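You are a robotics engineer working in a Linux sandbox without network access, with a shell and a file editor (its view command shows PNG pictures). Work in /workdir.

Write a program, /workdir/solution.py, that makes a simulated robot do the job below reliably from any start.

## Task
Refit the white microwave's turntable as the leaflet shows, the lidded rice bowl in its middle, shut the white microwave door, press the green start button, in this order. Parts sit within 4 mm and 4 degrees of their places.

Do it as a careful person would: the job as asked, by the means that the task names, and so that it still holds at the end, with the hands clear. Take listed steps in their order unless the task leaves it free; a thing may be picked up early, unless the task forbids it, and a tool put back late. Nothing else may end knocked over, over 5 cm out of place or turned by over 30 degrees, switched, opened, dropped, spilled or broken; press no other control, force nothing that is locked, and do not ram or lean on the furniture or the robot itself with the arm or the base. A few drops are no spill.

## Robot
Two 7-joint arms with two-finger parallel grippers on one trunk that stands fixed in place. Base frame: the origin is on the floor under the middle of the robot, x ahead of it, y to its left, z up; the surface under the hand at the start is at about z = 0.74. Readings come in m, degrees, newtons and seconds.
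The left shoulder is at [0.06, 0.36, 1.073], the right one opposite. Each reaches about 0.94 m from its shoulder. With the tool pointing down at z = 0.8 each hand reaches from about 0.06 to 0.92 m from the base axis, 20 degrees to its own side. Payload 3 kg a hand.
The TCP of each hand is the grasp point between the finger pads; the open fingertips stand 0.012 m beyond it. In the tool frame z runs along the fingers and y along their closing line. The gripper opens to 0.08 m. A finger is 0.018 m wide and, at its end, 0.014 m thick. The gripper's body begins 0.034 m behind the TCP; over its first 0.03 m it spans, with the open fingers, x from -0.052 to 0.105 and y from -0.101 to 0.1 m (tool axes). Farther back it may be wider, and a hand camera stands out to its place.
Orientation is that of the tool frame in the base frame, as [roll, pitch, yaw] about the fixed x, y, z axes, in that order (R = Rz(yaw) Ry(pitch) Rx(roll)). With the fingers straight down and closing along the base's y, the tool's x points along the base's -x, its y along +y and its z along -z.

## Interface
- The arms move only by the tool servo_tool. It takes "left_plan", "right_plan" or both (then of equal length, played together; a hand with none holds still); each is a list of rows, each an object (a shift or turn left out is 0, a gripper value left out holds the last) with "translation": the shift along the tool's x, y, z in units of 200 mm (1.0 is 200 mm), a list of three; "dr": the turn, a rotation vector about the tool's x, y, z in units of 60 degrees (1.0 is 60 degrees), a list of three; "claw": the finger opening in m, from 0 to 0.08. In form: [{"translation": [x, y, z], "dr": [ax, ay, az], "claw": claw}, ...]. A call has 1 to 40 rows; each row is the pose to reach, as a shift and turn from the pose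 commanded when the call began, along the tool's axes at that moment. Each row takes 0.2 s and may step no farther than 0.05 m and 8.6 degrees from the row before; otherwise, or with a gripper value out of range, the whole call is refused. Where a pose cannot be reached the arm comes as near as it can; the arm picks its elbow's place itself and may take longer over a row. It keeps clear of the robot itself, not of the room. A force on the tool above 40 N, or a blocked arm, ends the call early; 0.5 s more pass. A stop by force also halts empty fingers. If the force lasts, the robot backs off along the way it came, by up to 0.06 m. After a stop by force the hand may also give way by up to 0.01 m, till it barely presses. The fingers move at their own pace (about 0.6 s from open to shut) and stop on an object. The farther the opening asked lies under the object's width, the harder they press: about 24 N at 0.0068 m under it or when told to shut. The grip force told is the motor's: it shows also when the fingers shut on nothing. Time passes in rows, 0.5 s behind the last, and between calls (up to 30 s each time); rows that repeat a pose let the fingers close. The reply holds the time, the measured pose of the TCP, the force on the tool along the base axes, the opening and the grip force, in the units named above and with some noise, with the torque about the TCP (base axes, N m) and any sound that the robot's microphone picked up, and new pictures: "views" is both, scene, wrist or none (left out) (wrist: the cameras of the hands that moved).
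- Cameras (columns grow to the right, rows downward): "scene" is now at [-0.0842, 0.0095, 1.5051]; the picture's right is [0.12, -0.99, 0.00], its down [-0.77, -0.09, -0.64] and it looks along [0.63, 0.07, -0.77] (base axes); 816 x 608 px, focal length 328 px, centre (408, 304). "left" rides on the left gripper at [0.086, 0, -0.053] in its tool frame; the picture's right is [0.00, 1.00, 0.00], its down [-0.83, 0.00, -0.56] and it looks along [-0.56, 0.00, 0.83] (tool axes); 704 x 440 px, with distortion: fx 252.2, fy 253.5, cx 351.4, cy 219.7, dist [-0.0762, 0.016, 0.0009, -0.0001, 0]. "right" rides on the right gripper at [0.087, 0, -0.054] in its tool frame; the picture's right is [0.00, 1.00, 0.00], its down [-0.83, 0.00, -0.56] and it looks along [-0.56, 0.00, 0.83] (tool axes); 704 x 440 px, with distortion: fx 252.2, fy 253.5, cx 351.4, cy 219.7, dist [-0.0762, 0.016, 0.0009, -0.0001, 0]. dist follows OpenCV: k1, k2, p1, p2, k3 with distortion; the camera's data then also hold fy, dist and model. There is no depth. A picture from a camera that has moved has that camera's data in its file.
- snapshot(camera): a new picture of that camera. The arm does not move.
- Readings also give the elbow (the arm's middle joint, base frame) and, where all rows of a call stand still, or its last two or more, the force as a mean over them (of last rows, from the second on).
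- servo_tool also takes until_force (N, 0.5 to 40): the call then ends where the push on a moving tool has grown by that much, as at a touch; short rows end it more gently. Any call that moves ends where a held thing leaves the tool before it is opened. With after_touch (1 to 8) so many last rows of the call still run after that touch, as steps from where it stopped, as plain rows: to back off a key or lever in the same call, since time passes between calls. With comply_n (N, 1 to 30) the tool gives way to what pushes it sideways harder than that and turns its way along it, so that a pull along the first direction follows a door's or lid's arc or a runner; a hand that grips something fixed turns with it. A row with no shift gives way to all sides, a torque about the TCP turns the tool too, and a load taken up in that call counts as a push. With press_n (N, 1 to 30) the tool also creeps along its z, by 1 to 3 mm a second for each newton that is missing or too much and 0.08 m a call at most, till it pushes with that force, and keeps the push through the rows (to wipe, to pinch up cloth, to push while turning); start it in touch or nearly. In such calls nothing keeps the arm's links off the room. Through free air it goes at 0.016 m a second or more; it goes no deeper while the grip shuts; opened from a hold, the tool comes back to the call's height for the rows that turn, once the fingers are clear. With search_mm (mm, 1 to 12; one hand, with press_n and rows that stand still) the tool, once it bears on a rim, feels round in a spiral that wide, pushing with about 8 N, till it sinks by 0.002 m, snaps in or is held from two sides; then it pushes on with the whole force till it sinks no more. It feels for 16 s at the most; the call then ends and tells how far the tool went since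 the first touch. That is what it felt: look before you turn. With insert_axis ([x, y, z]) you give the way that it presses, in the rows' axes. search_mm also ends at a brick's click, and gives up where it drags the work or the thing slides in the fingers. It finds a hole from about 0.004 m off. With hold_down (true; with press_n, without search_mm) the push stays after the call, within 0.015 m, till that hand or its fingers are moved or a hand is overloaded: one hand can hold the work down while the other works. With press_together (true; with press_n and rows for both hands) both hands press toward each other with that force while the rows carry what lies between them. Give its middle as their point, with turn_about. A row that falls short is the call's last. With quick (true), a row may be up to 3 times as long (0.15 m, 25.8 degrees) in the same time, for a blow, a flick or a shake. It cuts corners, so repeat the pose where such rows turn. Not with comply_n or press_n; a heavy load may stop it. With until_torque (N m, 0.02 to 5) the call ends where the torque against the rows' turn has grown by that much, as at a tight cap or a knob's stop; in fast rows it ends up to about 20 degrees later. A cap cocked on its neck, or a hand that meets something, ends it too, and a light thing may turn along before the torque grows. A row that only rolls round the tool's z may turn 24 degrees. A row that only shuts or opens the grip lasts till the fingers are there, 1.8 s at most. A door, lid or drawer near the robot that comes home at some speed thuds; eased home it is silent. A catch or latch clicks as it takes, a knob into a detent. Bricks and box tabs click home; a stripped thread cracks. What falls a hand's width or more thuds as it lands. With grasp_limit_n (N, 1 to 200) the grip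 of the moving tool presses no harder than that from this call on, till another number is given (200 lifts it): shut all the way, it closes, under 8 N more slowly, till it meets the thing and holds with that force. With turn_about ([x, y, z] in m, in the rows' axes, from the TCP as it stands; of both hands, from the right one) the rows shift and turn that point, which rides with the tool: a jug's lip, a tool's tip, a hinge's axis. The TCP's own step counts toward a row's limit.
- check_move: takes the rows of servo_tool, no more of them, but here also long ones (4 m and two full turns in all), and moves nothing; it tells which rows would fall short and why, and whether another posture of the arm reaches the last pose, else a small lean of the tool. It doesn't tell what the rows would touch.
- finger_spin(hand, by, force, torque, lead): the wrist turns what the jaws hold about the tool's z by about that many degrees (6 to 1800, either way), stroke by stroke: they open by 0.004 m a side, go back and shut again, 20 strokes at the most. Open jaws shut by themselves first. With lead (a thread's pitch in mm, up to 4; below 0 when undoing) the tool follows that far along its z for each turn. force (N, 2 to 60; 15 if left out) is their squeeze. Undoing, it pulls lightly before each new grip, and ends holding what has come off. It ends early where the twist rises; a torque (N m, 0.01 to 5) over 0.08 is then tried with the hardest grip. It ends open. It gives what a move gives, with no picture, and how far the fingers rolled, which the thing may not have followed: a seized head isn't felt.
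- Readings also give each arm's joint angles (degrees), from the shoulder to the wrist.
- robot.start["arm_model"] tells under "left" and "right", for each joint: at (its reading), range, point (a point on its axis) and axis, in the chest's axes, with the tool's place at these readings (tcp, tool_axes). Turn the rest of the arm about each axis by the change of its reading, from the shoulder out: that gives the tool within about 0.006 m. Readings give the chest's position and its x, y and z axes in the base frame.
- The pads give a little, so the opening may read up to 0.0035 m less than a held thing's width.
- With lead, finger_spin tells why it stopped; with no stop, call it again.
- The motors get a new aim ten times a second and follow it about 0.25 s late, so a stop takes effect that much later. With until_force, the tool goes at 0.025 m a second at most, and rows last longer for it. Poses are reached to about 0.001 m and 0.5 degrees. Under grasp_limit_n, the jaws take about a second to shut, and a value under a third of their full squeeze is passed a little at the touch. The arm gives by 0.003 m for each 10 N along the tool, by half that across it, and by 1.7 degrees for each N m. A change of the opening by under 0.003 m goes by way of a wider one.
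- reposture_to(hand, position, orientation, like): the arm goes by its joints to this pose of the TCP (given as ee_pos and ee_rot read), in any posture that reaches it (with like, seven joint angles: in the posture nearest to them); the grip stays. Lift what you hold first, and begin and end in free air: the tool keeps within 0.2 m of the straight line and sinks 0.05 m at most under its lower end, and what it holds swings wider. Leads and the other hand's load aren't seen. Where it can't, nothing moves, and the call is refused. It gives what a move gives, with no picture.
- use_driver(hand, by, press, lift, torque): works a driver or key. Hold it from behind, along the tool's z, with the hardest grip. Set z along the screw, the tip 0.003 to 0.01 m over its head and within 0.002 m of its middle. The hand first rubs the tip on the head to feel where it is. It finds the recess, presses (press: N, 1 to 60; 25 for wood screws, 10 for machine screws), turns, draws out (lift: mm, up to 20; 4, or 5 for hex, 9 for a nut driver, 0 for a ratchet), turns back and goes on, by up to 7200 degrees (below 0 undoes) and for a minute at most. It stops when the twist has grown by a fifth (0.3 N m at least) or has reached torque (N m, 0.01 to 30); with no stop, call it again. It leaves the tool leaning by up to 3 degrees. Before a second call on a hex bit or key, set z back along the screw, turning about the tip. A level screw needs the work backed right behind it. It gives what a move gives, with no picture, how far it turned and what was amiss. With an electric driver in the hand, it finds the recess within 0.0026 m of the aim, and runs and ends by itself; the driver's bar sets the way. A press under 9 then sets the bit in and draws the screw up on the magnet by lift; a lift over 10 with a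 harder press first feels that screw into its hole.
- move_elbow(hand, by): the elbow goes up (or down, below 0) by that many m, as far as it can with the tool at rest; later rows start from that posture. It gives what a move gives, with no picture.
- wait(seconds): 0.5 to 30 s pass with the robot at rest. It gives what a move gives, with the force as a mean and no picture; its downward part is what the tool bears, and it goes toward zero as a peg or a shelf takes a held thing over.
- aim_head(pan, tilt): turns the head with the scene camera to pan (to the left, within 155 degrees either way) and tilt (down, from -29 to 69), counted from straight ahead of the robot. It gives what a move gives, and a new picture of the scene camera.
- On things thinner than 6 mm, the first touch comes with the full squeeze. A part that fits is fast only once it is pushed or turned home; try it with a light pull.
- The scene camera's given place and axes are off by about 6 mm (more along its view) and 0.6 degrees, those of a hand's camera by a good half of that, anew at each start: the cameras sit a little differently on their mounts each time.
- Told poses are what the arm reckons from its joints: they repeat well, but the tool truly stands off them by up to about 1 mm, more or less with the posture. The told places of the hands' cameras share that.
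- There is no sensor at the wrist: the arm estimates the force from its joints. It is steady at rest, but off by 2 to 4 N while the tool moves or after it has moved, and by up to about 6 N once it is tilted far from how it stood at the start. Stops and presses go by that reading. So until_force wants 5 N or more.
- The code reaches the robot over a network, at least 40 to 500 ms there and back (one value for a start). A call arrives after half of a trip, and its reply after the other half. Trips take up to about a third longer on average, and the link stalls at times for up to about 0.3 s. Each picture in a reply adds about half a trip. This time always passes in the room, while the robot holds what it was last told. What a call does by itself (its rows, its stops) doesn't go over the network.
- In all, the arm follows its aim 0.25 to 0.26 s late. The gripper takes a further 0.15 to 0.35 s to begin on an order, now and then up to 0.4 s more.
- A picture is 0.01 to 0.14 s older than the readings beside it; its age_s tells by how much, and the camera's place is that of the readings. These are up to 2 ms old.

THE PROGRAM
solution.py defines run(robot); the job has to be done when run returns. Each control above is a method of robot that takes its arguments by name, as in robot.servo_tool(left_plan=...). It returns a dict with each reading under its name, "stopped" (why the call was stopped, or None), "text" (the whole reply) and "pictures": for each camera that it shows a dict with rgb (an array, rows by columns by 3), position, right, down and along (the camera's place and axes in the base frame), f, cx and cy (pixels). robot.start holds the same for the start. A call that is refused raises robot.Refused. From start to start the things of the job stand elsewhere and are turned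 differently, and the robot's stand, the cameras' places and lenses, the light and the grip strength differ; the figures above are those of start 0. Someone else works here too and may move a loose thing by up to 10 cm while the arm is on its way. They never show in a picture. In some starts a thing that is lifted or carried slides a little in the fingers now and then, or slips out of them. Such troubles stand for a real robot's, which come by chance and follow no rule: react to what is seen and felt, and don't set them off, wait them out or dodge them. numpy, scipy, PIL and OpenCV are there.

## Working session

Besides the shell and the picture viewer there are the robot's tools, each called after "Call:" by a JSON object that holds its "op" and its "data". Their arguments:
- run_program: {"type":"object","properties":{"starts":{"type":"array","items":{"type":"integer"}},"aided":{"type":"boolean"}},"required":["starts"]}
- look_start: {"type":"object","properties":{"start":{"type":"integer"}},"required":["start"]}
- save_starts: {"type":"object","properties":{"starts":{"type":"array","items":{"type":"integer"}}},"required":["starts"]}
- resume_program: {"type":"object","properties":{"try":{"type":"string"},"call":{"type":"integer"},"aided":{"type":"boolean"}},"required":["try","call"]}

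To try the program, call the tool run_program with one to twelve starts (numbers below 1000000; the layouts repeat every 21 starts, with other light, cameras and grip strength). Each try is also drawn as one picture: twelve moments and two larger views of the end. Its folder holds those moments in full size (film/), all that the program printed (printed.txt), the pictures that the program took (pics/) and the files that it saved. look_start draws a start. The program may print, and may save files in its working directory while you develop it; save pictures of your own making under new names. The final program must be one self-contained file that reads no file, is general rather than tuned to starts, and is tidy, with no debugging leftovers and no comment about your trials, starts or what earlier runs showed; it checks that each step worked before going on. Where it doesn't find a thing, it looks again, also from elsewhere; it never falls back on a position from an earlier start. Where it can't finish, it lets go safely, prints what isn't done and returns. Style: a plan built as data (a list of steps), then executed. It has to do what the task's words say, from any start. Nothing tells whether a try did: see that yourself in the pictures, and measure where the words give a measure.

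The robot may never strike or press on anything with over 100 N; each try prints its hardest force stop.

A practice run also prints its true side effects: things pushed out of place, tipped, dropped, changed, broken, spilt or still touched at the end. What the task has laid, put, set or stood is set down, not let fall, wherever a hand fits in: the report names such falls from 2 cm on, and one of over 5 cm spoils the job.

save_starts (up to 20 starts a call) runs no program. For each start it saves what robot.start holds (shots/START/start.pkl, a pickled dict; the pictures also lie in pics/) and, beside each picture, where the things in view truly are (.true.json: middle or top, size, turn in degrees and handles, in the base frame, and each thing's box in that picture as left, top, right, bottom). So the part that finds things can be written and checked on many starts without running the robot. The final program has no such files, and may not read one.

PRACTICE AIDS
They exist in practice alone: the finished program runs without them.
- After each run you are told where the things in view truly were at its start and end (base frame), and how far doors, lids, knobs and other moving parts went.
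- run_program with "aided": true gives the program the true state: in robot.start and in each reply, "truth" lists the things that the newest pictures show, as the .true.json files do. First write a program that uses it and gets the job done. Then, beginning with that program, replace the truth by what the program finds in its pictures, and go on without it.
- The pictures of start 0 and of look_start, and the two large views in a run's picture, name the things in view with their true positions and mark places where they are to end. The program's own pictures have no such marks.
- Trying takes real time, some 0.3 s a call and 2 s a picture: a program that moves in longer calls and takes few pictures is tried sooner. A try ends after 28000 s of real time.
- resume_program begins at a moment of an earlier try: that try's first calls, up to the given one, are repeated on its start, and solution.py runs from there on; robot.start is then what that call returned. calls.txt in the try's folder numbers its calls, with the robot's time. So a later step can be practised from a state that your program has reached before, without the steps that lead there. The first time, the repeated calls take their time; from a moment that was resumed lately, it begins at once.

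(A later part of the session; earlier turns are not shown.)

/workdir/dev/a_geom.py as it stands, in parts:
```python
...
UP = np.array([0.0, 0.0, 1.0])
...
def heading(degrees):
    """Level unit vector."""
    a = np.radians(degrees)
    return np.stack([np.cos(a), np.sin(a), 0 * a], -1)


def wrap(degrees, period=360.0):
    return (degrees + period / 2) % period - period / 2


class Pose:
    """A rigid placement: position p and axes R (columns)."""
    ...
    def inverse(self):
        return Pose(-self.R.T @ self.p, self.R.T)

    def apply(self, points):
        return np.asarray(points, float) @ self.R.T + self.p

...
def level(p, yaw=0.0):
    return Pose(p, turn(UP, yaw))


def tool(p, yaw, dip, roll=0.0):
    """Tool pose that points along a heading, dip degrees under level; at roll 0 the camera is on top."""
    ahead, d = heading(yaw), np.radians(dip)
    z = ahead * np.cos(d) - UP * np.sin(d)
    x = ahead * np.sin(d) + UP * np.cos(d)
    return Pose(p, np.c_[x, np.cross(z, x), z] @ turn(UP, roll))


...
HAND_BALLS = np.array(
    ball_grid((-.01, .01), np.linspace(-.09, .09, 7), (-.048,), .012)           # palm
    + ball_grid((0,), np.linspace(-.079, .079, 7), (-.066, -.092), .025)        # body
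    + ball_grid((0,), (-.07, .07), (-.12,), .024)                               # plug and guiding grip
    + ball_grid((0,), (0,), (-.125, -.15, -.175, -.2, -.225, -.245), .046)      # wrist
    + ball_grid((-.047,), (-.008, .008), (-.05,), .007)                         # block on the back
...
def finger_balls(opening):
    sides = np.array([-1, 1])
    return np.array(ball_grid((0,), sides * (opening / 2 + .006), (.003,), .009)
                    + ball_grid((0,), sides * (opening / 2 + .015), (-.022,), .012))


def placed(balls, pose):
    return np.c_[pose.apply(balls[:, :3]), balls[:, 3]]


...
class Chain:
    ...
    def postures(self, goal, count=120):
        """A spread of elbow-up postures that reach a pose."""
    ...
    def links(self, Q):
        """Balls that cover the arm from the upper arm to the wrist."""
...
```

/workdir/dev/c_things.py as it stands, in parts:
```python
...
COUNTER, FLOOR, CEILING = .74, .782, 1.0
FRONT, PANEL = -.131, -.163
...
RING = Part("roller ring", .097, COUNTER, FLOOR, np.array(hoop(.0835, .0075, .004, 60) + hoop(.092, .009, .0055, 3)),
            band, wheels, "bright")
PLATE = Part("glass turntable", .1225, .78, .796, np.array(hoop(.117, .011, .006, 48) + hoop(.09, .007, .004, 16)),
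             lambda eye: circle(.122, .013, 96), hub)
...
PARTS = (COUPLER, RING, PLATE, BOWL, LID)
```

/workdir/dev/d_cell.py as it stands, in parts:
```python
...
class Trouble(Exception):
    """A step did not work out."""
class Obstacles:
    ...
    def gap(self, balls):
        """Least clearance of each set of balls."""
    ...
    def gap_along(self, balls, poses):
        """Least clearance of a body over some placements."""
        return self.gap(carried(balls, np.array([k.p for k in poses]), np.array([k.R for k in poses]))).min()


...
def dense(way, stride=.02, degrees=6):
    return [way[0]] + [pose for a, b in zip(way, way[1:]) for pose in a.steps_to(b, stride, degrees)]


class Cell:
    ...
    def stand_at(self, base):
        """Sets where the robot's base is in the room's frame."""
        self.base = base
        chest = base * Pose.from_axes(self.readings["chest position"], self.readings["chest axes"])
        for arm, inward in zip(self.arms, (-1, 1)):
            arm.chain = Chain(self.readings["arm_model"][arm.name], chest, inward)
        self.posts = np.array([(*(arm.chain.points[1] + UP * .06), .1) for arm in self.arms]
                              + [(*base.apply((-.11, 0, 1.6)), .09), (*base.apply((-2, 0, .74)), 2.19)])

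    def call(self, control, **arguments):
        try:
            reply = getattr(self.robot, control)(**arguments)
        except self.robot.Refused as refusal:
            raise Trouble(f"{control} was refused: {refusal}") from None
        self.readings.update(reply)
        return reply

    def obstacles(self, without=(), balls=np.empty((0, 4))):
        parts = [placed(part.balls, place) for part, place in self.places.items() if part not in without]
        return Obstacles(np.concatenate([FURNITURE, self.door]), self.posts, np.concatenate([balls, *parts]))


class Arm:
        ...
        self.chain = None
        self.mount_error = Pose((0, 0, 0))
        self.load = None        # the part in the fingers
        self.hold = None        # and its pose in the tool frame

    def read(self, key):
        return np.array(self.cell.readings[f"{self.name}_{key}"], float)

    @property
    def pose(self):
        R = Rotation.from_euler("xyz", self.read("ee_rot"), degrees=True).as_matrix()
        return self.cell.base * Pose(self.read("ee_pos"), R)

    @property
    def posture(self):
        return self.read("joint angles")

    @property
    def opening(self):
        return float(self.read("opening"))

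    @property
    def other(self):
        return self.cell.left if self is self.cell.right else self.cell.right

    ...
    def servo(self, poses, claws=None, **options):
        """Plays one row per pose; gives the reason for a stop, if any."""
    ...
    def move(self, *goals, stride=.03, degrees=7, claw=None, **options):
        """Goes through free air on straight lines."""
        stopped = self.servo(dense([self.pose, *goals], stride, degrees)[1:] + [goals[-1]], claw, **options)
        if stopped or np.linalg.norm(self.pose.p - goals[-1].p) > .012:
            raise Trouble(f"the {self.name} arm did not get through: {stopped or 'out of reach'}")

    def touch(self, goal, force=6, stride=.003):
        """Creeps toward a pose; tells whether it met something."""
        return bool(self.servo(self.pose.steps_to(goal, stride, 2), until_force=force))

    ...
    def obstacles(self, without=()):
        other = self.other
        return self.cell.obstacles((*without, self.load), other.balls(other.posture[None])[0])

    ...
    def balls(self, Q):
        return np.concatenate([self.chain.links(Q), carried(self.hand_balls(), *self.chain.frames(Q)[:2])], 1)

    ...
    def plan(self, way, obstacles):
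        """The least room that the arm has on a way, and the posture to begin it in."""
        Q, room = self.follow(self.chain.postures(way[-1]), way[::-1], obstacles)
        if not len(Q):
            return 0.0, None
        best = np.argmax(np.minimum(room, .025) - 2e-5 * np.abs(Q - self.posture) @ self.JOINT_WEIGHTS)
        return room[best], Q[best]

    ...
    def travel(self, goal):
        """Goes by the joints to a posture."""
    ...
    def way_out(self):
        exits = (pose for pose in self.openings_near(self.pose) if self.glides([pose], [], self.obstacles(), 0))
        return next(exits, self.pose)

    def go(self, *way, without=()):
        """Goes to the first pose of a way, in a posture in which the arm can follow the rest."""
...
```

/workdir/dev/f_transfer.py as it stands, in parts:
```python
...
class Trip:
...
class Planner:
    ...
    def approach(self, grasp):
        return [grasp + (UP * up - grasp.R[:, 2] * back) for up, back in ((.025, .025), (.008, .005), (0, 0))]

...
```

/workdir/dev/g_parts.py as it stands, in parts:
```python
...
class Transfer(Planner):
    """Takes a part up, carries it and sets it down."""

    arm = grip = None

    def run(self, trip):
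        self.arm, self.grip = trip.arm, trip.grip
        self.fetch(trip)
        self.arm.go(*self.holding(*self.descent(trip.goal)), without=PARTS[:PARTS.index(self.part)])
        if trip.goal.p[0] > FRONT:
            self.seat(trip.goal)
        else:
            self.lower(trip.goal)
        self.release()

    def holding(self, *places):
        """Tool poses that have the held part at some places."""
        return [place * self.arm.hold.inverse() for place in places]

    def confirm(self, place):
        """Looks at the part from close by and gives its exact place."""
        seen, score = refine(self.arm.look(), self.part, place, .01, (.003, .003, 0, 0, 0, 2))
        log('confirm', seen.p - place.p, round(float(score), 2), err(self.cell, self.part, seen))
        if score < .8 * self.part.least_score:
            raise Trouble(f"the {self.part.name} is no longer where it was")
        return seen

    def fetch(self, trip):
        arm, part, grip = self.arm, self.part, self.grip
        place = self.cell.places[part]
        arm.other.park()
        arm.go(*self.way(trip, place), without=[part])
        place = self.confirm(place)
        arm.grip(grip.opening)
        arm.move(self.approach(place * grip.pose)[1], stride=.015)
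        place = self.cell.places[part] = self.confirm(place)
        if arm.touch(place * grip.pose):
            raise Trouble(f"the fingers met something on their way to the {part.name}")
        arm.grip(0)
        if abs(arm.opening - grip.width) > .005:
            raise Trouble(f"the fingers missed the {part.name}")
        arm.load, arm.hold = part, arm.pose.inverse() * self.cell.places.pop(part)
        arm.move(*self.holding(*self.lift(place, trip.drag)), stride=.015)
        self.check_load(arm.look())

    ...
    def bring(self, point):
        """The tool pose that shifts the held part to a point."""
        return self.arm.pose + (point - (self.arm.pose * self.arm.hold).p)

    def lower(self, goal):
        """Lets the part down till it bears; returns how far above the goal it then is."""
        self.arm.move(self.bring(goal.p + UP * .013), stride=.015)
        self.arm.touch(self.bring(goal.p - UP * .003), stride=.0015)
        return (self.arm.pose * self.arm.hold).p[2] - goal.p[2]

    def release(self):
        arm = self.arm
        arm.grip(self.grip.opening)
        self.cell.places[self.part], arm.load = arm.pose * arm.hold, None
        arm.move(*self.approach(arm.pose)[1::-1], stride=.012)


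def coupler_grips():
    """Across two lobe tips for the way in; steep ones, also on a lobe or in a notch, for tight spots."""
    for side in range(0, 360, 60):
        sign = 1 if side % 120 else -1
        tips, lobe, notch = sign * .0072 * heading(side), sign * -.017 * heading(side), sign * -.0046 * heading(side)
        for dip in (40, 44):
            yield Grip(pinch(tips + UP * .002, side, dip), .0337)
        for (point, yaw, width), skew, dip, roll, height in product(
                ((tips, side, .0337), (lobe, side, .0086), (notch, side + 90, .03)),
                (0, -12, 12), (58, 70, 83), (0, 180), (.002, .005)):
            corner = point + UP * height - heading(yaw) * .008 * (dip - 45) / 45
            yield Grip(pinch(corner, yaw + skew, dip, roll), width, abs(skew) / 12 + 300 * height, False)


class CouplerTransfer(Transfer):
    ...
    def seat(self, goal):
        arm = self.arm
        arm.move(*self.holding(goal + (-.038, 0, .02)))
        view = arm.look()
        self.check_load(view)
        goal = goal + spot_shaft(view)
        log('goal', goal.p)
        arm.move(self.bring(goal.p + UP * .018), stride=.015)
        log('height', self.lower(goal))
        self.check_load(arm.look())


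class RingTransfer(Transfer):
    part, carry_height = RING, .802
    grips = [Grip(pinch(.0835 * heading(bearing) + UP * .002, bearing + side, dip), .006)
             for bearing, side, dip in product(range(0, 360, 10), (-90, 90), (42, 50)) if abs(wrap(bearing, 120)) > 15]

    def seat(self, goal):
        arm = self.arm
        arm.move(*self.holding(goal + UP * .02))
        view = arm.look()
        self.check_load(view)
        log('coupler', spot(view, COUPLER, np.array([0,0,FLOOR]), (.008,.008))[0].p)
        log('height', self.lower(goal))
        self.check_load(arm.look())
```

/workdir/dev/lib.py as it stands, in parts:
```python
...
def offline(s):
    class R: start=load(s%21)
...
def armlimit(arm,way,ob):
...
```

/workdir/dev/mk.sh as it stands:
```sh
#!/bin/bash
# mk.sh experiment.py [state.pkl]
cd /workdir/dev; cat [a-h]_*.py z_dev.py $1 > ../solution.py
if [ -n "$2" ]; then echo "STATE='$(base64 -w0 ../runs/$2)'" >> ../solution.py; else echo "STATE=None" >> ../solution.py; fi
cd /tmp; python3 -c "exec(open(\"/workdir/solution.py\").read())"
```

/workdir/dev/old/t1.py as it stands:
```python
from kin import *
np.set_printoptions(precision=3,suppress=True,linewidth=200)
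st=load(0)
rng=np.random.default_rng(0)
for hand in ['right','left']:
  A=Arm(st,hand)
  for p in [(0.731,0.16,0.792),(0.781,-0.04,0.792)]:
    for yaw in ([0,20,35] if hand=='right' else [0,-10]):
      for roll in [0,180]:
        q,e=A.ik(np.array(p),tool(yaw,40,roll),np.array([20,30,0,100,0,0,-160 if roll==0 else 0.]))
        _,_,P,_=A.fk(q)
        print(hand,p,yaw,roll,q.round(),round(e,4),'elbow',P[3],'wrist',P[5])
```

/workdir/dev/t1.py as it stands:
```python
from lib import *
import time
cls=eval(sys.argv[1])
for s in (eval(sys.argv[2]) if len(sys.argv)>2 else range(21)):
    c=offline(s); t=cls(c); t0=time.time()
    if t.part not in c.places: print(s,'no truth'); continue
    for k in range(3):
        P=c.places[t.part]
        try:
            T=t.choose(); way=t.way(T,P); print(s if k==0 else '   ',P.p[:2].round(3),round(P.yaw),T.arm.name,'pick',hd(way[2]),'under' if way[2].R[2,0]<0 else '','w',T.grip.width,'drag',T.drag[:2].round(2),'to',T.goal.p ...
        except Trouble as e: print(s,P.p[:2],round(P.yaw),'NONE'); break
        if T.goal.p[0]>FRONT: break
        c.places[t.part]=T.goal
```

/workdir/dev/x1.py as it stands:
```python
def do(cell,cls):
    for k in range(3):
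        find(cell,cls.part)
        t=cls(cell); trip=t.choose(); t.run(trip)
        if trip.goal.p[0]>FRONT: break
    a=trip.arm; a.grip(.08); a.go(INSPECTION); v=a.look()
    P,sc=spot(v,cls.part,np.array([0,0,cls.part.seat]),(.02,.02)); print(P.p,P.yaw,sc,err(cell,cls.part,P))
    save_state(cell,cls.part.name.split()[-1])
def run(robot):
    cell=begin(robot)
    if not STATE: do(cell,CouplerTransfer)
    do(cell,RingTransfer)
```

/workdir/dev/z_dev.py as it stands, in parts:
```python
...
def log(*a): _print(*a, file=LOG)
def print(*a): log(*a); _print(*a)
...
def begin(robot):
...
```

View /tmp/a.png

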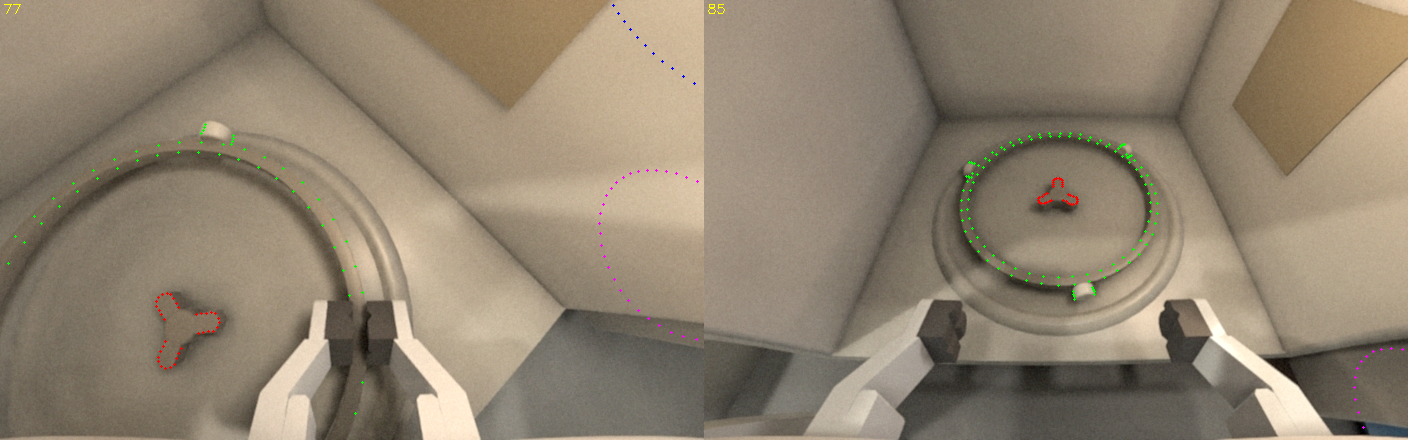

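```bash
cd /workdir/dev
cp x1.py x_main.py; cat > x2.py <<'E'
def run(robot):
    cell=begin(robot); a=cell.right
    print(a.chain.low,a.chain.high)
    way=[tool((-.2,0,.86),0,40),tool((-.19,0,.82),0,40),tool((-.01,0,.82),0,40)]
    room,q=a.plan([way[0]+(-.04,0,.04)]+way,a.obstacles(PARTS)); a.move(a.way_out()); a.travel(q)
    for x,y in [(-.28,0),(-.31,0),(-.34,0),(-.37,0),(-.40,0),(-.43,0),(-.43,-.1),(-.43,-.2),(-.34,-.2),(-.3,0),(-.2,0)]:
        P=tool((x,y,.88),0,40); Q=a.posture[None]
        for k in dense([a.pose,P]): Q,_=a.chain.approach(Q,k,3)
        a.servo(dense([a.pose,P],.02)[1:]+[P]); log('   pred',Q[0].round(),(a.pose.p-P.p).round(4))
E
./mk.sh x2.py 020_start1/state_ring.pkl; tail -2 ../runs/020_start1/calls.txt
```

```text
84 164.3 s servo_tool
85 164.6 s snapshot
```

Call:
{"op": "resume_program", "data": {"try": "020_start1", "call": 85, "aided": false}}

```text
start 1: the program ran to its end; ended at 188 s after 13 calls; force stops 0; side effects: none; picture: runs/021_start1/film.png
truly, at the start (base frame, m): roller ring middle [0.495, 0.232, 0.747], turned -84.0 degrees; small glass turntable middle [0.638, -0.291, 0.784], turned -93.0 degrees; bowl of lemon rice middle [0.442, 0.026, 0.767], turned -90.0 degrees; splatter lid middle [0.544, -0.112, 0.758], turned -93.0 degrees; drive coupler middle [0.533, 0.124, 0.746], turned -86.0 degrees; white microwave door middle [0.402, 0.315, 0.89], turned to 90.0 degrees (shut 0.0, open 90.0); green start button middle [0.566, -0.085, 0.812], slid to -0.0 (shut 0.0, open 0.003); turntable leaflet middle [0.766, 0.098, 1.153], turned -93.0 degrees; white microwave time dial middle [0.559, -0.063, 0.89], turned to 0.0 degrees (shut 0.0, open 300.0); red stop button middle [0.566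, -0.041, 0.812], slid to -0.0 (shut 0.0, open 0.003); drying stand middle [0.638, -0.291, 0.76], turned -93.0 degrees
truly, at the end (base frame, m): roller ring middle [0.738, 0.156, 0.789], turned -140.0 degrees; bowl of lemon rice middle [0.406, -0.033, 0.767], turned -85.0 degrees; splatter lid middle [0.544, -0.112, 0.758], turned -93.0 degrees; drive coupler middle [0.729, 0.157, 0.789], turned 149.0 degrees; white microwave door middle [0.402, 0.315, 0.89], turned to 90.0 degrees (shut 0.0, open 90.0); green start button middle [0.566, -0.085, 0.812], slid to -0.0 (shut 0.0, open 0.003); red stop button middle [0.566, -0.041, 0.812], slid to -0.0 (shut 0.0, open 0.003); turntable leaflet middle [0.766, 0.098, 1.153], turned -93.0 degrees
truly, parts that move: white microwave door turns from 0 (shut) to 90 (open) degrees: 90 at the start, 90 to 90 on the way, 90 at the end; green start button slides from 0 (shut) to 3 (open) mm: -0 at the start, -0 to -0 on the way, -0 at the end; white microwave time dial turns from 0 (shut) to 300 (open) degrees: 0 at the start, 0 to 0 on the way, 0 at the end; red stop button slides from 0 (shut) to 3 (open) mm: -0 at the start, -0 to -0 on the way, -0 at the end
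[-164.  -99. -164.    6. -164.  -33. -209.] [164.  99. 164. 174. 164. 179. 119.]
```

```bash
cd /workdir/runs/021_start1; sed 's/F \[.*\] o[0-9.]* g[0-9]*//' log.txt | cut -c1-220
```

```text
[-164.  -99. -164.    6. -164.  -33. -209.] [164.  99. 164. 174. 164. 179. 119.]
  #86 r serv t166 [-0.1699 -0.0401  0.8622] h0 d20  q [83, 45, -36, 106, -97, 35, -30]  
  #87 r repo t169 [-0.2402  0.0001  0.8997] h0 d40  q [102, 43, -53, 114, -43, 16, -75] off 2 
  #88 r serv t170 [-0.2798 -0.0003  0.8806] h-0 d40  q [108, 44, -54, 117, -44, 17, -69]  
   pred [108.  44. -54. 117. -44.  17. -70.] [ 0.0002 -0.0003  0.0006]
  #89 r serv t172 [-0.31    0.0005  0.8793] h-0 d40  q [112, 43, -55, 120, -45, 19, -67]  
   pred [112.  43. -55. 120. -45.  18. -67.] [-0.      0.0005 -0.0007]
  #90 r serv t173 [-0.3402 -0.0007  0.8808] h0 d40  q [117, 42, -57, 123, -45, 20, -65]  
   pred [116.  41. -56. 122. -45.  21. -65.] [-0.0002 -0.0007  0.0008]
  #91 r serv t174 [-0.3698  0.0005  0.8801] h-0 d40  q [121, 40, -56, 124, -45, 22, -64]  
   pred [121.  40. -57. 125. -44.  22. -64.] [0.0002 0.0005 0.0001]
  #92 r serv t176 [-0.3997  0.0001  0.8796] h0 d40  q [124, 38, -57, 126, -45, 25, -61]  
   pred [125.  38. -57. 126. -45.  25. -61.] [ 0.0003  0.0001 -0.0004]
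  #93 r serv t177 [-0.4297 -0.0007  0.8801] h-0 d40  q [129, 37, -57, 128, -44, 28, -60]  
   pred [129.  37. -57. 128. -45.  28. -60.] [ 0.0003 -0.0007  0.0001]
  #94 r serv t179 [-0.4306 -0.0994  0.8791] h0 d40  q [143, 33, -73, 145, -57, 20, -50]  
   pred [143.  33. -73. 145. -57.  20. -50.] [-0.0006  0.0006 -0.0009]
  #95 r serv t181 [-0.4301 -0.2     0.8811] h-0 d40  q [158, 39, -91, 160, -68, 9, -40]  
   pred [157.  39. -91. 160. -69.   9. -40.] [-0.0001  0.      0.0011]
  #96 r serv t183 [-0.3401 -0.2002  0.8788] h0 d40  q [136, 60, -86, 149, -75, -15, -34]  
   pred [136.  60. -87. 149. -76. -15. -32.] [-0.0001 -0.0002 -0.0012]
  #97 r serv t186 [-0.2997 -0.0004  0.8806] h0 d40  q [106, 40, -50, 118, -52, 21, -63]  
   pred [107.  40. -51. 118. -51.  20. -64.] [ 0.0003 -0.0004  0.0006]
  #98 r serv t188 [-0.1999  0.0005  0.8798] h0 d40  q [91, 46, -46, 108, -48, 16, -72]  
   pred [ 92.  46. -46. 108. -49.  16. -72.] [ 0.0001  0.0005 -0.0002]
```

```bash
cd /workdir/dev; cat > t2.py <<'E'
from lib import *
for s,sp,yaw,gy in ((3,(-.34,-.04),-20,0),(3,(-.34,-.04),0,20),(0,(-.34,-.04),0,20),(0,(-.34,-.04),0,0),(0,(-.34,-.28),0,20),(12,(-.34,-.04),0,20),(12,(-.34,-.28),0,20),(9,(-.34,-.04),0,10),(14,(-.34,-.04),0,0)):
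    c=offline(s); t=CouplerTransfer(c); G=t.grips[0]
    way=t.way(Trip(0,G,np.zeros(3),level((0,0,FLOOR),gy)),level((*sp,COUNTER),yaw))
    for arm in c.arms: print(s,sp,arm.name,gy,armlimit(arm,way,t.around))
E
python3 t2.py | sed 's/array//g; s/np.float64//'
```

```text
3 (-0.34, -0.04) left 0 no plan
3 (-0.34, -0.04) right 0 ((0.006), (0.007, 12, ([-0.17, -0.09,  0.95]), 27), (1.7, 'j2', 29, ([   0.,   97.,   78.,   64., -143.,   62.,  -96.])), 30)
3 (-0.34, -0.04) left 20 no plan
3 (-0.34, -0.04) right 20 no plan
0 (-0.34, -0.04) left 20 no plan
0 (-0.34, -0.04) right 20 no plan
0 (-0.34, -0.04) left 0 no plan
0 (-0.34, -0.04) right 0 no plan
0 (-0.34, -0.28) left 20 no plan
0 (-0.34, -0.28) right 20 no plan
12 (-0.34, -0.04) left 20 no plan
12 (-0.34, -0.04) right 20 no plan
12 (-0.34, -0.28) left 20 no plan
12 (-0.34, -0.28) right 20 no plan
9 (-0.34, -0.04) left 10 no plan
9 (-0.34, -0.04) right 10 no plan
14 (-0.34, -0.04) left 0 no plan
14 (-0.34, -0.04) right 0 ((0.004), (0.004, 12, ([-0.17, -0.09,  0.96]), 27), (6.8, 'j2', 29, ([ -26.,   92.,   74.,   90., -145.,   61.,  -93.])), 30)
```

```bash
cd /workdir/dev; cat >> lib.py <<'E'
def deaths(arm,way,ob,n=6):
    Q=arm.chain.postures(way[-1]); W=dense(way[::-1]); out=[]
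    for k,P in enumerate(W):
        if not len(Q): break
        Q,m=arm.chain.approach(Q,P,2); L=arm.chain.links(Q); G=ob.gap(L[:,:,None]); S=np.minimum(Q-arm.chain.low,arm.chain.high-Q)
        dead=(G.min(1)<0)|(S.min(1)<-1)|(m>.01)
        for i in np.where(dead)[0]: out.append('   %d/%d %s q%s %s'%(k,len(W),P.p.round(2),Q[i].round().astype(int).tolist(),'link %d %s'%(G[i].argmin(),L[i,G[i].argmin(),:3].round(2)) if G[i].min()<0 else 'j%d'%(S[i].argmin()+1) if S[i].min()<-1 else 'miss'))
        Q=Q[~dead]
    print(arm.name,'alive',len(Q),'of',len(Q)+len(out)); print('\n'.join(out[-n:]))
E
cat > t2.py <<'E'
from lib import *
for s,sp,yaw,gy in ((3,(-.34,-.04),0,0),(0,(-.34,-.04),0,20),(0,(-.34,-.04),0,0),(12,(-.34,-.04),0,20),(12,(-.34,-.04),0,0),(14,(-.34,-.04),0,0)):
    c=offline(s); t=CouplerTransfer(c); G=t.grips[0]
    way=t.way(Trip(0,G,np.zeros(3),level((0,0,FLOOR),gy)),level((*sp,COUNTER),yaw)); print(s,gy,c.posts[2].round(2))
    deaths(c.right,way,t.around,5)
E
python3 t2.py
```

```text
3 0 [-0.89 -0.11  1.6   0.09]
right alive 1 of 33
   15/30 [-0.26 -0.02  0.82] q[104, 59, -59, 120, -31, -2, -77] link 1 [-0.75 -0.15  1.16]
   15/30 [-0.26 -0.02  0.82] q[104, 60, -59, 120, -30, -2, -78] link 1 [-0.75 -0.15  1.16]
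   16/30 [-0.28 -0.02  0.82] q[104, 56, -60, 120, -51, 0, -59] link 1 [-0.75 -0.16  1.18]
   16/30 [-0.28 -0.02  0.82] q[103, 55, -59, 120, -55, 1, -56] link 1 [-0.75 -0.16  1.18]
   18/30 [-0.32 -0.03  0.82] q[106, 50, -59, 123, -68, 5, -44] link 1 [-0.76 -0.17  1.21]
0 20 [-0.84 -0.16  1.6   0.09]
right alive 0 of 39
   13/30 [-0.23 -0.01  0.82] q[97, 58, -40, 114, 42, -15, -160] link 1 [-0.69 -0.2   1.16]
   14/30 [-0.24 -0.01  0.82] q[102, 60, -42, 114, 55, -13, -166] link 1 [-0.72 -0.2   1.15]
   14/30 [-0.24 -0.01  0.82] q[102, 60, -41, 113, 63, -12, -174] link 1 [-0.72 -0.2   1.15]
   14/30 [-0.24 -0.01  0.82] q[101, 61, -40, 107, 85, -12, -196] link 1 [-0.72 -0.2   1.14]
   14/30 [-0.24 -0.01  0.82] q[102, 61, -41, 111, 69, -12, -180] link 1 [-0.72 -0.2   1.14]
0 0 [-0.84 -0.16  1.6   0.09]
right alive 0 of 31
   10/30 [-0.17  0.    0.82] q[103, 75, -58, 102, 35, 9, -130] link 1 [-0.7  -0.19  1.07]
   11/30 [-0.19  0.    0.82] q[102, 67, -55, 107, 6, 6, -107] link 1 [-0.7  -0.19  1.12]
   12/30 [-0.21  0.    0.82] q[101, 62, -55, 110, -16, 7, -89] link 1 [-0.7  -0.2   1.14]
   14/30 [-0.24 -0.01  0.82] q[104, 56, -54, 114, -36, 8, -72] link 1 [-0.71 -0.21  1.17]
   14/30 [-0.24 -0.01  0.82] q[103, 56, -54, 114, -37, 8, -71] link 1 [-0.71 -0.21  1.18]
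12 20 [-0.79 -0.11  1.6   0.09]
right alive 0 of 40
   13/30 [-0.23 -0.01  0.82] q[102, 52, -40, 130, 35, -23, -151] link 1 [-0.67 -0.17  1.19]
   13/30 [-0.23 -0.01  0.82] q[100, 51, -38, 129, 38, -24, -156] link 1 [-0.66 -0.17  1.2 ]
   14/30 [-0.24 -0.01  0.82] q[100, 50, -33, 127, 57, -25, -171] link 1 [-0.67 -0.17  1.2 ]
   15/30 [-0.26 -0.02  0.82] q[99, 49, -28, 125, 71, -27, -183] link 1 [-0.67 -0.17  1.21]
   16/30 [-0.28 -0.02  0.82] q[92, 46, -18, 122, 81, -34, -194] j6
12 0 [-0.79 -0.11  1.6   0.09]
right alive 0 of 36
   7/30 [-0.11  0.    0.82] q[100, 68, -54, 111, 28, 0, -129] link 1 [-0.64 -0.14  1.11]
   7/30 [-0.11  0.    0.82] q[101, 70, -55, 109, 38, 2, -137] link 1 [-0.65 -0.14  1.1 ]
   7/30 [-0.11  0.    0.82] q[102, 71, -55, 109, 41, 2, -140] link 1 [-0.65 -0.14  1.09]
   8/30 [-0.13  0.    0.82] q[101, 65, -55, 115, 7, -1, -110] link 1 [-0.64 -0.15  1.13]
   9/30 [-0.15  0.    0.82] q[102, 61, -57, 117, -22, 0, -85] link 1 [-0.64 -0.15  1.15]
14 0 [-0.89  0.04  1.6   0.09]
right alive 2 of 50
   16/30 [-0.28 -0.02  0.82] q[82, 44, -28, 139, 49, -34, -164] j6
   17/30 [-0.3  -0.02  0.82] q[84, 43, -28, 142, 49, -35, -163] j6
   18/30 [-0.32 -0.03  0.82] q[101, 49, -44, 149, 33, -29, -139] link 1 [-0.76 -0.02  1.21]
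   18/30 [-0.32 -0.03  0.82] q[90, 43, -33, 146, 47, -34, -156] j6
   19/30 [-0.33 -0.04  0.82] q[101, 47, -41, 151, 39, -31, -143] link 1 [-0.76 -0.03  1.22]
```

```bash
cd /workdir/dev; cat > t2.py <<'E'
from lib import *
c=offline(1)
for q in [[108, 44, -54, 117, -44, 17, -69],[121, 40, -56, 124, -45, 22, -64],[129, 37, -57, 128, -44, 28, -60],[143, 33, -73, 145, -57, 20, -50],[158, 39, -91, 160, -68, 9, -40],[136, 60, -86, 149, -75, -15, -34],[100, 75, -66, 98, -45, 8, -56]]:
    L=c.right.chain.links(np.array([q],float))[0]; print(c.base.inverse().apply(L[:3,:3]).round(2).tolist())
E
python3 t2.py
cat > x2.py <<'E'
def run(robot):
    cell=begin(robot); a=cell.right
    a.move(a.way_out()); a.travel(np.array([102., 43, -53, 114, -43, 16, -75]))
    r=cell.call('aim_head',pan=150,tilt=69); cell.call('aim_head',pan=0,tilt=69)
    for q in ([112,50,-60,112,-45,14,-70],[116,58,-68,108,-45,12,-66],[118,66,-76,104,-45,12,-62],[120,75,-82,102,-45,12,-60]):
        q=np.array(q,float); pose=cell.base.inverse()*a.chain.pose(q)
        try: r=cell.call("reposture_to", hand='right', position=pose.p.tolist(),orientation=Rotation.from_matrix(pose.R).as_euler("xyz", degrees=True).tolist(), like=q.tolist()); print(r['right_elbow'],a.posture,r['stopped'])
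        except Trouble as e: print(e)
    cell.call('snapshot',camera='scene')
E
cat >> t2.py <<'E'
for q in ([112,50,-60,112,-45,14,-70],[116,58,-68,108,-45,12,-66],[118,66,-76,104,-45,12,-62],[120,75,-82,102,-45,12,-60]):
    Q=np.array([q],float); c.posts=c.posts[[0,1,-1]]; print(c.right.chain.pose(q).p,c.right.obstacles().gap(c.right.balls(Q)),c.base.inverse().apply(c.right.chain.links(Q)[0,:2,:3]).round(2).tolist())
E
python3 t2.py | tail -4
```

```text
[[0.08, -0.12, 1.29], [0.01, -0.08, 1.24], [0.01, -0.2, 1.24]]
[[0.04, -0.13, 1.31], [-0.04, -0.11, 1.26], [-0.02, -0.23, 1.25]]
[[0.01, -0.15, 1.32], [-0.07, -0.13, 1.27], [-0.03, -0.25, 1.26]]
[[-0.01, -0.19, 1.35], [-0.09, -0.17, 1.3], [-0.04, -0.28, 1.27]]
[[-0.06, -0.22, 1.35], [-0.13, -0.19, 1.29], [-0.08, -0.3, 1.26]]
[[-0.06, -0.12, 1.27], [-0.1, -0.09, 1.18], [-0.09, -0.22, 1.19]]
[[0.1, -0.05, 1.17], [0.06, -0.03, 1.08], [0.02, -0.13, 1.13]]
[-0.2744  0.0484  0.9153] [-0.01] [[0.06, -0.1, 1.28], [-0.01, -0.07, 1.21]]
[-0.2587  0.0738  0.9543] [-0.0318] [[0.03, -0.08, 1.25], [-0.02, -0.06, 1.17]]
[-0.2382  0.0903  1.0056] [-0.0232] [[0.01, -0.07, 1.23], [-0.03, -0.05, 1.14]]
[-0.238   0.1034  1.0279] [-0.0164] [[-0.01, -0.06, 1.19], [-0.04, -0.04, 1.1]]
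```

```bash
cd /workdir/dev; sed -i 's/(\*base.apply((-.11, 0, 1.6)), .09)/(*base.apply((-.14, 0, 1.6)), .03)/' d_cell.py
export OMP_NUM_THREADS=1; python3 t1.py CouplerTransfer 'range(11)' > /tmp/o1 2>&1 & python3 t1.py CouplerTransfer 'range(11,21)' > /tmp/o2 2>&1; wait; cat /tmp/o1 /tmp/o2 | sed 's/drag \[0. 0.\]//' | grep -v "to \[-"
```

```text
    [-0.34 -0.24] 0 right pick h0 d40  w 0.0337  to [0. 0.] 0 h0 d40 cost 4.5 [0.004] gap 20.9 5.7 13s
    [-0.34  0.  ] -120 right pick h-0 d40  w 0.0337  to [0. 0.] -120 h0 d40 cost 3.6 [0.007] gap 28.8 5.7 10s
    [-0.34 -0.2 ] 0 right pick h0 d40  w 0.0337  to [0. 0.] 0 h0 d40 cost 4.6 [0.004] gap 19.5 5.7 10s
    [-0.34 -0.04] -20 right pick h-20 d40  w 0.0337  to [0. 0.] 0 h0 d40 cost 1.9 [0.018] gap 20.1 5.7 10s
    [-0.34 -0.04] -20 right pick h-20 d40  w 0.0337  to [0. 0.] 0 h0 d40 cost 1.9 [0.018] gap 22.5 5.7 9s
5 [-0.343 -0.271] -17 right pick h-17 d40  w 0.0337  to [0. 0.] 0 h0 d40 cost 3.6 [0.006] gap 26.7 5.7 1s
    [-0.34  0.  ] 0 right pick h0 d40  w 0.0337  to [0. 0.] 0 h0 d40 cost 1.9 [0.016] gap 28.8 5.7 7s
    [-0.34  0.  ] 0 left pick h0 d40  w 0.0337  to [0. 0.] 0 h0 d40 cost 4.4 [0.007] gap 28.8 5.7 7s
8 [-0.1634 -0.1428] -53 NONE
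    [-0.34  0.  ] -120 left pick h-0 d40  w 0.0337  to [0. 0.] -120 h0 d40 cost 4.7 [0.007] gap 28.8 5.7 8s
    [-0.34 -0.24] 0 right pick h0 d40  w 0.0337  to [0. 0.] 0 h0 d40 cost 4.5 [0.003] gap 20.9 5.7 7s
    [-0.34 -0.04] 0 right pick h0 d40  w 0.0337  to [0. 0.] 0 h0 d40 cost 3.9 [0.005] gap 19.3 5.7 11s
    [-0.34 -0.04] -20 right pick h-20 d40  w 0.0337  to [0. 0.] -10 h-10 d40 cost 6.2 [0.003] gap 22.5 5.7 13s
    [-0.34  0.04] -100 right pick h20 d40  w 0.0337  to [0. 0.] -120 h0 d40 cost 3.2 [0.009] gap 13.4 5.7 12s
    [-0.34 -0.28] -120 left pick h-0 d40  w 0.0337  to [0. 0.] -120 h0 d40 cost 3.8 [0.011] gap 22.3 5.7 12s
    [-0.34 -0.28] -20 right pick h-20 d40  w 0.0337  to [0. 0.] 0 h0 d40 cost 4.6 [0.003] gap 13.3 5.7 12s
    [-0.34 -0.24] 20 left pick h20 d40  w 0.0337  to [0. 0.] 10 h10 d40 cost 4.3 [0.026] gap 22.5 5.7 7s
    [-0.34 -0.04] -120 right pick h-0 d40  w 0.0337  to [0. 0.] -120 h0 d40 cost 3.1 [0.009] gap 19.3 5.7 8s
    [-0.34 -0.04] -20 right pick h-20 d40  w 0.0337  to [0. 0.] 0 h0 d40 cost 1.9 [0.018] gap 22.5 5.7 6s
    [-0.34 -0.04] -20 right pick h-20 d40  w 0.0337  to [0. 0.] 0 h0 d40 cost 1.9 [0.018] gap 22.5 5.7 6s
20 [-0.179  -0.1587] -4 NONE
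```

```bash
cd /workdir/dev; cat > f_transfer.py <<'E'


# ---------------------------------------------------------------- choosing how to carry a part

def pinch(point, yaw, dip, roll=0):
    """Tool pose that has the lowest corner of the pads at a point."""
    pose = tool(point, yaw, dip, roll)
    return pose * Pose((.009 * np.sign(pose.R[2, 0]), 0, -.012))


def penalty(room, enough):
    return 4 * max(0, 1 - room / enough) ** 2 if room > 0 else np.inf


def inside(place):
    return place.p[0] > FRONT and abs(place.p[1]) < .15


DRAGS = sorted((np.array([x, y, 0]) for x in np.arange(-.1, .03, .02) for y in np.arange(-.06, .07, .02)),
               key=np.linalg.norm)
STAGING_SPOTS = list(product(np.arange(-.34, -.17, .04), np.arange(-.28, .09, .04), [COUNTER]))


@dataclass(eq=False)
class Grip:
    pose: Pose          # of the tool, in the part's frame
    width: float
    cost: float = 0
    enters: bool = True

    @property
    def opening(self):
        return self.width + .014


@dataclass
class Trip:
    cost: float = np.inf
    grip: Grip = None
    drag: np.ndarray = None     # shift along the counter before the part is lifted
    goal: Pose = None           # where the part ends
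    arm: Arm = None

    def __lt__(self, other):
        return self.cost < other.cost


class Planner:
    """Finds an arm, a grip and a free way that bring a part to its seat, or else to a handier spot."""

    part = None
    grips = ()
    drags = DRAGS
    hands = ("right", "left")
    carry_height = .803

    def __init__(self, cell):
        self.cell = cell
        self.around = cell.obstacles(PARTS[:PARTS.index(self.part) + 1])

    # -- the stretches of a trip, as tool poses

    def approach(self, grip, place):
        grasp = place * grip.pose
        slant = grasp.R[:, 2] * -.035 + UP * (0 if inside(place) else .02)
        return [grasp + slant, grasp + slant * .3, grasp]

    def lift(self, grip, place, drag):
        grasp = place * grip.pose
        return [grasp + UP * .003, grasp + (drag + UP * .003), grasp + (drag + UP * (self.carry_height - place.p[2]))]

    def descent(self, grip, goal):
        start = (PANEL - .015 - self.part.radius if inside(goal) else 0, 0, self.carry_height - goal.p[2])
        return [goal * grip.pose + start, goal * grip.pose + UP * .016]

    def way(self, trip, place):
        return (self.approach(trip.grip, place) + self.lift(trip.grip, place, trip.drag)
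                + self.descent(trip.grip, trip.goal) + self.approach(trip.grip, trip.goal)[::-1])

    # -- what they cost

    def crowding(self, way, grip, loaded):
        """A cost for how near hand and part come to other things."""
        way, small = dense(way, .012), finger_balls(grip.opening)
        if loaded:
            small = np.concatenate([finger_balls(grip.width), placed(self.part.balls, grip.pose.inverse())])
        cost = penalty(self.around.gap_along(HAND_BALLS, way) - .002, .012)
        return cost if cost == np.inf else cost + penalty(self.around.gap_along(small, way), .005)

    def fetching(self, grip, place, drags):
        """Cost of taking the part up from a place, and the drag that frees it."""
        faces_robot = (place * grip.pose).R[0, 2] < -.3
        cost = np.inf if faces_robot else self.crowding(self.approach(grip, place), grip, False)
        best, best_drag = np.inf, None
        for drag in drags:
            extra = 10 * np.linalg.norm(drag)
            if cost + extra < cost + best:
                extra += self.crowding(self.lift(grip, place, drag), grip, True) / 2
                best, best_drag = (extra, drag) if extra < best else (best, best_drag)
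        return grip.cost + cost + best, best_drag

    def yaw_cost(self, yaw):
        return min(abs(wrap(yaw, 120)) / 5, 1) + (wrap(yaw, 120) / 25) ** 2 + abs(yaw) / 400

    def seatings(self, grip):
        """Yields (cost, seat) for the ways that the part, so held, goes in."""
        for yaw in range(-180, 180, 10):
            seat = level((0, 0, self.part.seat), yaw)
            cost = self.yaw_cost(yaw) if (seat * grip.pose).R[0, 2] > .3 else np.inf
            for way, loaded in ((self.approach(grip, seat), False), (self.descent(grip, seat), True)):
                cost += cost < np.inf and self.crowding(way, grip, loaded)
            if cost < np.inf:
                yield cost, seat

    # -- the search

    def direct_trips(self, place, seatings, drags):
        trips = []
        for grip, seats in seatings.items():
            fetch, drag = self.fetching(grip, place, drags)
            trips += [Trip(fetch + cost, grip, drag, seat) for cost, seat in seats if fetch < np.inf]
        return sorted(trips)

    def handy_spots(self, seatings):
        """Free spots on the counter from which the part can go straight to its seat, with the cost of that."""
        spots = [level(point, yaw) for point, yaw in product(STAGING_SPOTS, (-40, -20, 0, 20))]
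        onward = [(self.direct_trips(spot, seatings, DRAGS[:1]), spot) for spot in spots
                  if self.around.gap_along(self.part.balls + (0, 0, .01, .01), [spot]) > 0]
        onward = sorted((entry for entry in onward if entry[0]), key=lambda entry: entry[0][0])
        spots = [(self.cheapest(trips[:4], spot).cost, spot) for trips, spot in onward[:16]]
        return sorted(spots, key=lambda entry: entry[0])[:5]

    def staged_trips(self, place, spots):
        fetches = sorted(((*self.fetching(grip, place, self.drags), grip) for grip in self.grips),
                         key=lambda fetch: fetch[0])
        trips = []
        for (fetch, drag, grip), (onward, spot), third in product(fetches[:8], spots, (0, 120, 240)):
            goal = level(spot.p, spot.yaw + third)
            cost = fetch + self.fetching(grip, goal, DRAGS[:1])[0] + abs(wrap(goal.yaw - place.yaw)) / 90
            trips.append(Trip(onward + cost, grip, drag, goal))
        return sorted(trips)

    def cheapest(self, trips, place):
        """Gives the trips an arm; returns the best one."""
        best = Trip()
        for trip, (rank, name) in product(trips[:40], enumerate(self.hands)):
            if (cost := trip.cost + rank) < best.cost:
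                arm, grip = getattr(self.cell, name), trip.grip
                crossing = [self.lift(grip, place, trip.drag)[-1], self.descent(grip, trip.goal)[0]]
                cost += self.crowding(crossing, grip, True) / 2
                cost += cost < best.cost and penalty(arm.plan(self.way(trip, place), self.around)[0], .018)
                best = min(best, Trip(cost, grip, trip.drag, trip.goal, arm))
        return best

    def choose(self):
        place = self.cell.places[self.part]
        seatings = {grip: seats for grip in self.grips if grip.enters and (seats := list(self.seatings(grip)))}
        best = self.cheapest(self.direct_trips(place, seatings, self.drags), place)
        if best.cost > 8:
            staged = self.cheapest(self.staged_trips(place, self.handy_spots(seatings)), place)
            best = staged if staged.cost + 3 < best.cost else best
        if best.arm is None:
            raise Trouble(f"there is no free way to fetch the {self.part.name}")
        return best
E
python3 - <<'E'
s=open('g_parts.py').read()
s=s.replace('''        self.arm.go(*self.holding(*self.descent(trip.goal)), without=PARTS[:PARTS.index(self.part)])
        if trip.goal.p[0] > FRONT:''','''        self.arm.move(self.descent(self.held, trip.goal)[0], stride=.02, degrees=4)
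        if inside(trip.goal):''')
a=s.index('    def holding'); b=s.index('    def confirm')
s=s[:a]+'''    @property
    def held(self):
        """The grip as it has turned out."""
        return Grip(self.arm.hold.inverse(), self.grip.width)

'''+s[b:]
s=s.replace("self.approach(place * grip.pose)[1]","self.approach(grip, place)[1]").replace("arm.move(*self.holding(*self.lift(place, trip.drag)), stride=.015)","arm.move(*self.lift(self.held, place, trip.drag), stride=.015)")
s=s.replace('''        self.arm.move(self.bring(goal.p + UP * .013), stride=.015)
        self.arm.touch(self.bring(goal.p - UP * .003), stride=.0015)''','''        self.arm.move(self.bring(goal.p + UP * .014), stride=.015)
        self.arm.touch(self.bring(goal.p - UP * self.press), stride=.0015)''')
s=s.replace("    arm = grip = None\n","    arm = grip = None\n    press = .002        # how far under its place the part is aimed\n")
a=s.index('    def release'); b=s.index('def coupler_grips')
s=s[:a]+'''    def release(self):
        arm, grip = self.arm, self.held
        arm.grip(grip.width + .006)
        place = self.cell.places[self.part] = arm.pose * arm.hold
        arm.load = None
        arm.move(*self.approach(grip, place)[1::-1], stride=.008)


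'''+s[b:]
s=s.replace("arm.move(*self.holding(goal + (-.038, 0, .02)))","arm.move(goal * self.held.pose + (-.038, 0, .017))")
s=s.replace("        arm.move(self.bring(goal.p + UP * .018), stride=.015)\n","")
s=s.replace("arm.move(*self.holding(goal + UP * .02))","arm.move(self.descent(self.held, goal)[-1], stride=.02)")
s=s.replace("part, carry_height = RING, .802","part, press = RING, .0003")
s+='''

class PlateTransfer(Transfer):
    """The plate is taken by its rim, one finger over and one under it, and hangs a little in that grip."""

    part, hands, drags = PLATE, ("left",), DRAGS[:1]
    grips = [Grip(tool(heading(yaw) * -.106 + UP * .004, yaw, -11, -90), .008) for yaw in range(-90, 30, 10)]

    # Stations of the hand: distance from the plate's axis, height over its underside, dip.
    COME = ((.135, .05, 30), (.12, .032, 30), (.087, .032, 30))
    RAISE = ((.102, .032, 30), (.1, .045, 20), (.097, .058, 10), (.097, .07, 0))
    LAY = ((.1, .052, 0), (.102, .042, 10), (.104, .03, 20), (.105, .018, 30), (.105, .012, 34))

    @staticmethod
    def stations(grip, place, stations):
        yaw = place.yaw + np.degrees(np.arctan2(*grip.pose.R[1::-1, 2]))
        return [tool(place.p - heading(yaw) * out + UP * up, yaw, dip, -90) for out, up, dip in stations]

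    def approach(self, grip, place):
        return self.stations(grip, place, self.LAY[-2::-1] if inside(place) else self.COME + self.RAISE)

    def lift(self, grip, place, drag):
        raised = self.stations(grip, place, self.RAISE)[-1]
        high = raised + UP * (.91 - raised.p[2])
        return [raised, high, high + (-.33 - place.p[0], 0, 0)]

    def descent(self, grip, goal):
        over = self.stations(grip, goal, self.LAY)[0]
        return [over + (-.33, -.015, .062), over + (-.1, -.008, .03), over + UP * .018]

    def yaw_cost(self, yaw):
        return 0
'''
open('g_parts.py','w').write(s)
E
cat > t2.py <<'E'
from lib import *
for s in eval(sys.argv[1]):
    c=offline(s); t=PlateTransfer(c); P=level(c.places[PLATE].p,0); print(s,P.p[:2],round(c.places[PLATE].yaw))
    ob=c.left.obstacles(PARTS[:3])
    for hs in (-10,0,10,20):
        row=[]
        for hp in range(-80,0,10):
            G=t.grips[(hp+90)//10]; goal=level((0,0,PLATE.seat),hs-hp); T=Trip(0,G,np.zeros(3),goal)
            f=t.fetching(G,P,t.drags)[0]; e=t.crowding(t.approach(G,goal),G,False)+t.crowding(t.descent(G,goal),G,True); x=t.crowding([t.lift(G,P,0)[-1],t.descent(G,goal)[0]],G,True)
            row.append('  F   ' if f==np.inf else '  E   ' if e==np.inf else '  X   ' if x==np.inf else '%2.0f/%-3.0f'%(1e3*c.left.plan(t.way(T,P),ob)[0],f+e+x))
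        print('   %3d'%hs,' '.join(row))
E
export OMP_NUM_THREADS=1; python3 t2.py '(0,1,3,5,6,7)' > /tmp/o1 2>&1 & python3 t2.py '(11,12,14,15,18,20)' > /tmp/o2 2>&1; wait; cat /tmp/o1 /tmp/o2
```

```text
0 [-0.088 -0.436] 5
   -10   F      F      F      F      F      F      E      F   
     0   F      F      F      F      F      F     0/8     F   
    10   F      F      F      F      F      F      E      F   
    20   F      F      F      F      F      F      E      F   
1 [-0.093 -0.451] -3
   -10   F      F      F      F      F      E      E      F   
     0   F      F      F      F      F     0/10   0/8     F   
    10   F      F      F      F      F      E      E      F   
    20   F      F      F      F      F      E      E      F   
3 [-0.111 -0.461] -7
   -10   F      F      F      F      F      E      F      F   
     0   F      F      F      F      F     0/8     F      F   
    10   F      F      F      F      F      E      F      F   
    20   F      F      F      F      F      E      F      F   
5 [-0.144 -0.457] -8
   -10   F      F      F      F      E      E      F      F   
     0   F      F      F      F     0/8    0/7     F      F   
    10   F      F      F      F      E      E      F      F   
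    20   F      F      F      F      E      E      F      F   
6 [-0.109 -0.433] 8
   -10   F      F      F      F      F      F      F      F   
     0   F      F      F      F      F      F      F      F   
    10   F      F      F      F      F      F      F      F   
    20   F      F      F      F      F      F      F      F   
7 [-0.121 -0.441] 0
   -10   F      F      F      F      F      E      F      F   
     0   F      F      F      F      F     0/10    F      F   
    10   F      F      F      F      F      E      F      F   
    20   F      F      F      F      F      E      F      F   
11 [-0.107 -0.437] 6
   -10   F      F      F      F      F      F      F      F   
     0   F      F      F      F      F      F      F      F   
    10   F      F      F      F      F      F      F      F   
    20   F      F      F      F      F      F      F      F   
12 [-0.139 -0.469] -3
   -10   F      F      F      F      F      F      F      F   
     0   F      F      F      F      F      F      F      F   
    10   F      F      F      F      F      F      F      F   
    20   F      F      F      F      F      F      F      F   
14 [-0.115 -0.452] 2
   -10   F      F      F      F      F      F      F      F   
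     0   F      F      F      F      F      F      F      F   
    10   F      F      F      F      F      F      F      F   
    20   F      F      F      F      F      F      F      F   
15 [-0.036 -0.441] 14
   -10   F      F      F      F      F      F      F      F   
     0   F      F      F      F      F      F      F      F   
    10   F      F      F      F      F      F      F      F   
    20   F      F      F      F      F      F      F      F   
18 [-0.063 -0.437] 7
   -10   F      F      F      F      F      F      E      F   
     0   F      F      F      F      F      F     9/10    F   
    10   F      F      F      F      F      F      E      F   
    20   F      F      F      F      F      F      E      F   
20 [-0.104 -0.461] 0
   -10   F      F      F      F      F      E      F      F   
     0   F      F      F      F      F     0/9     F      F   
    10   F      F      F      F      F      E      F      F   
    20   F      F      F      F      F      E      F      F   
```

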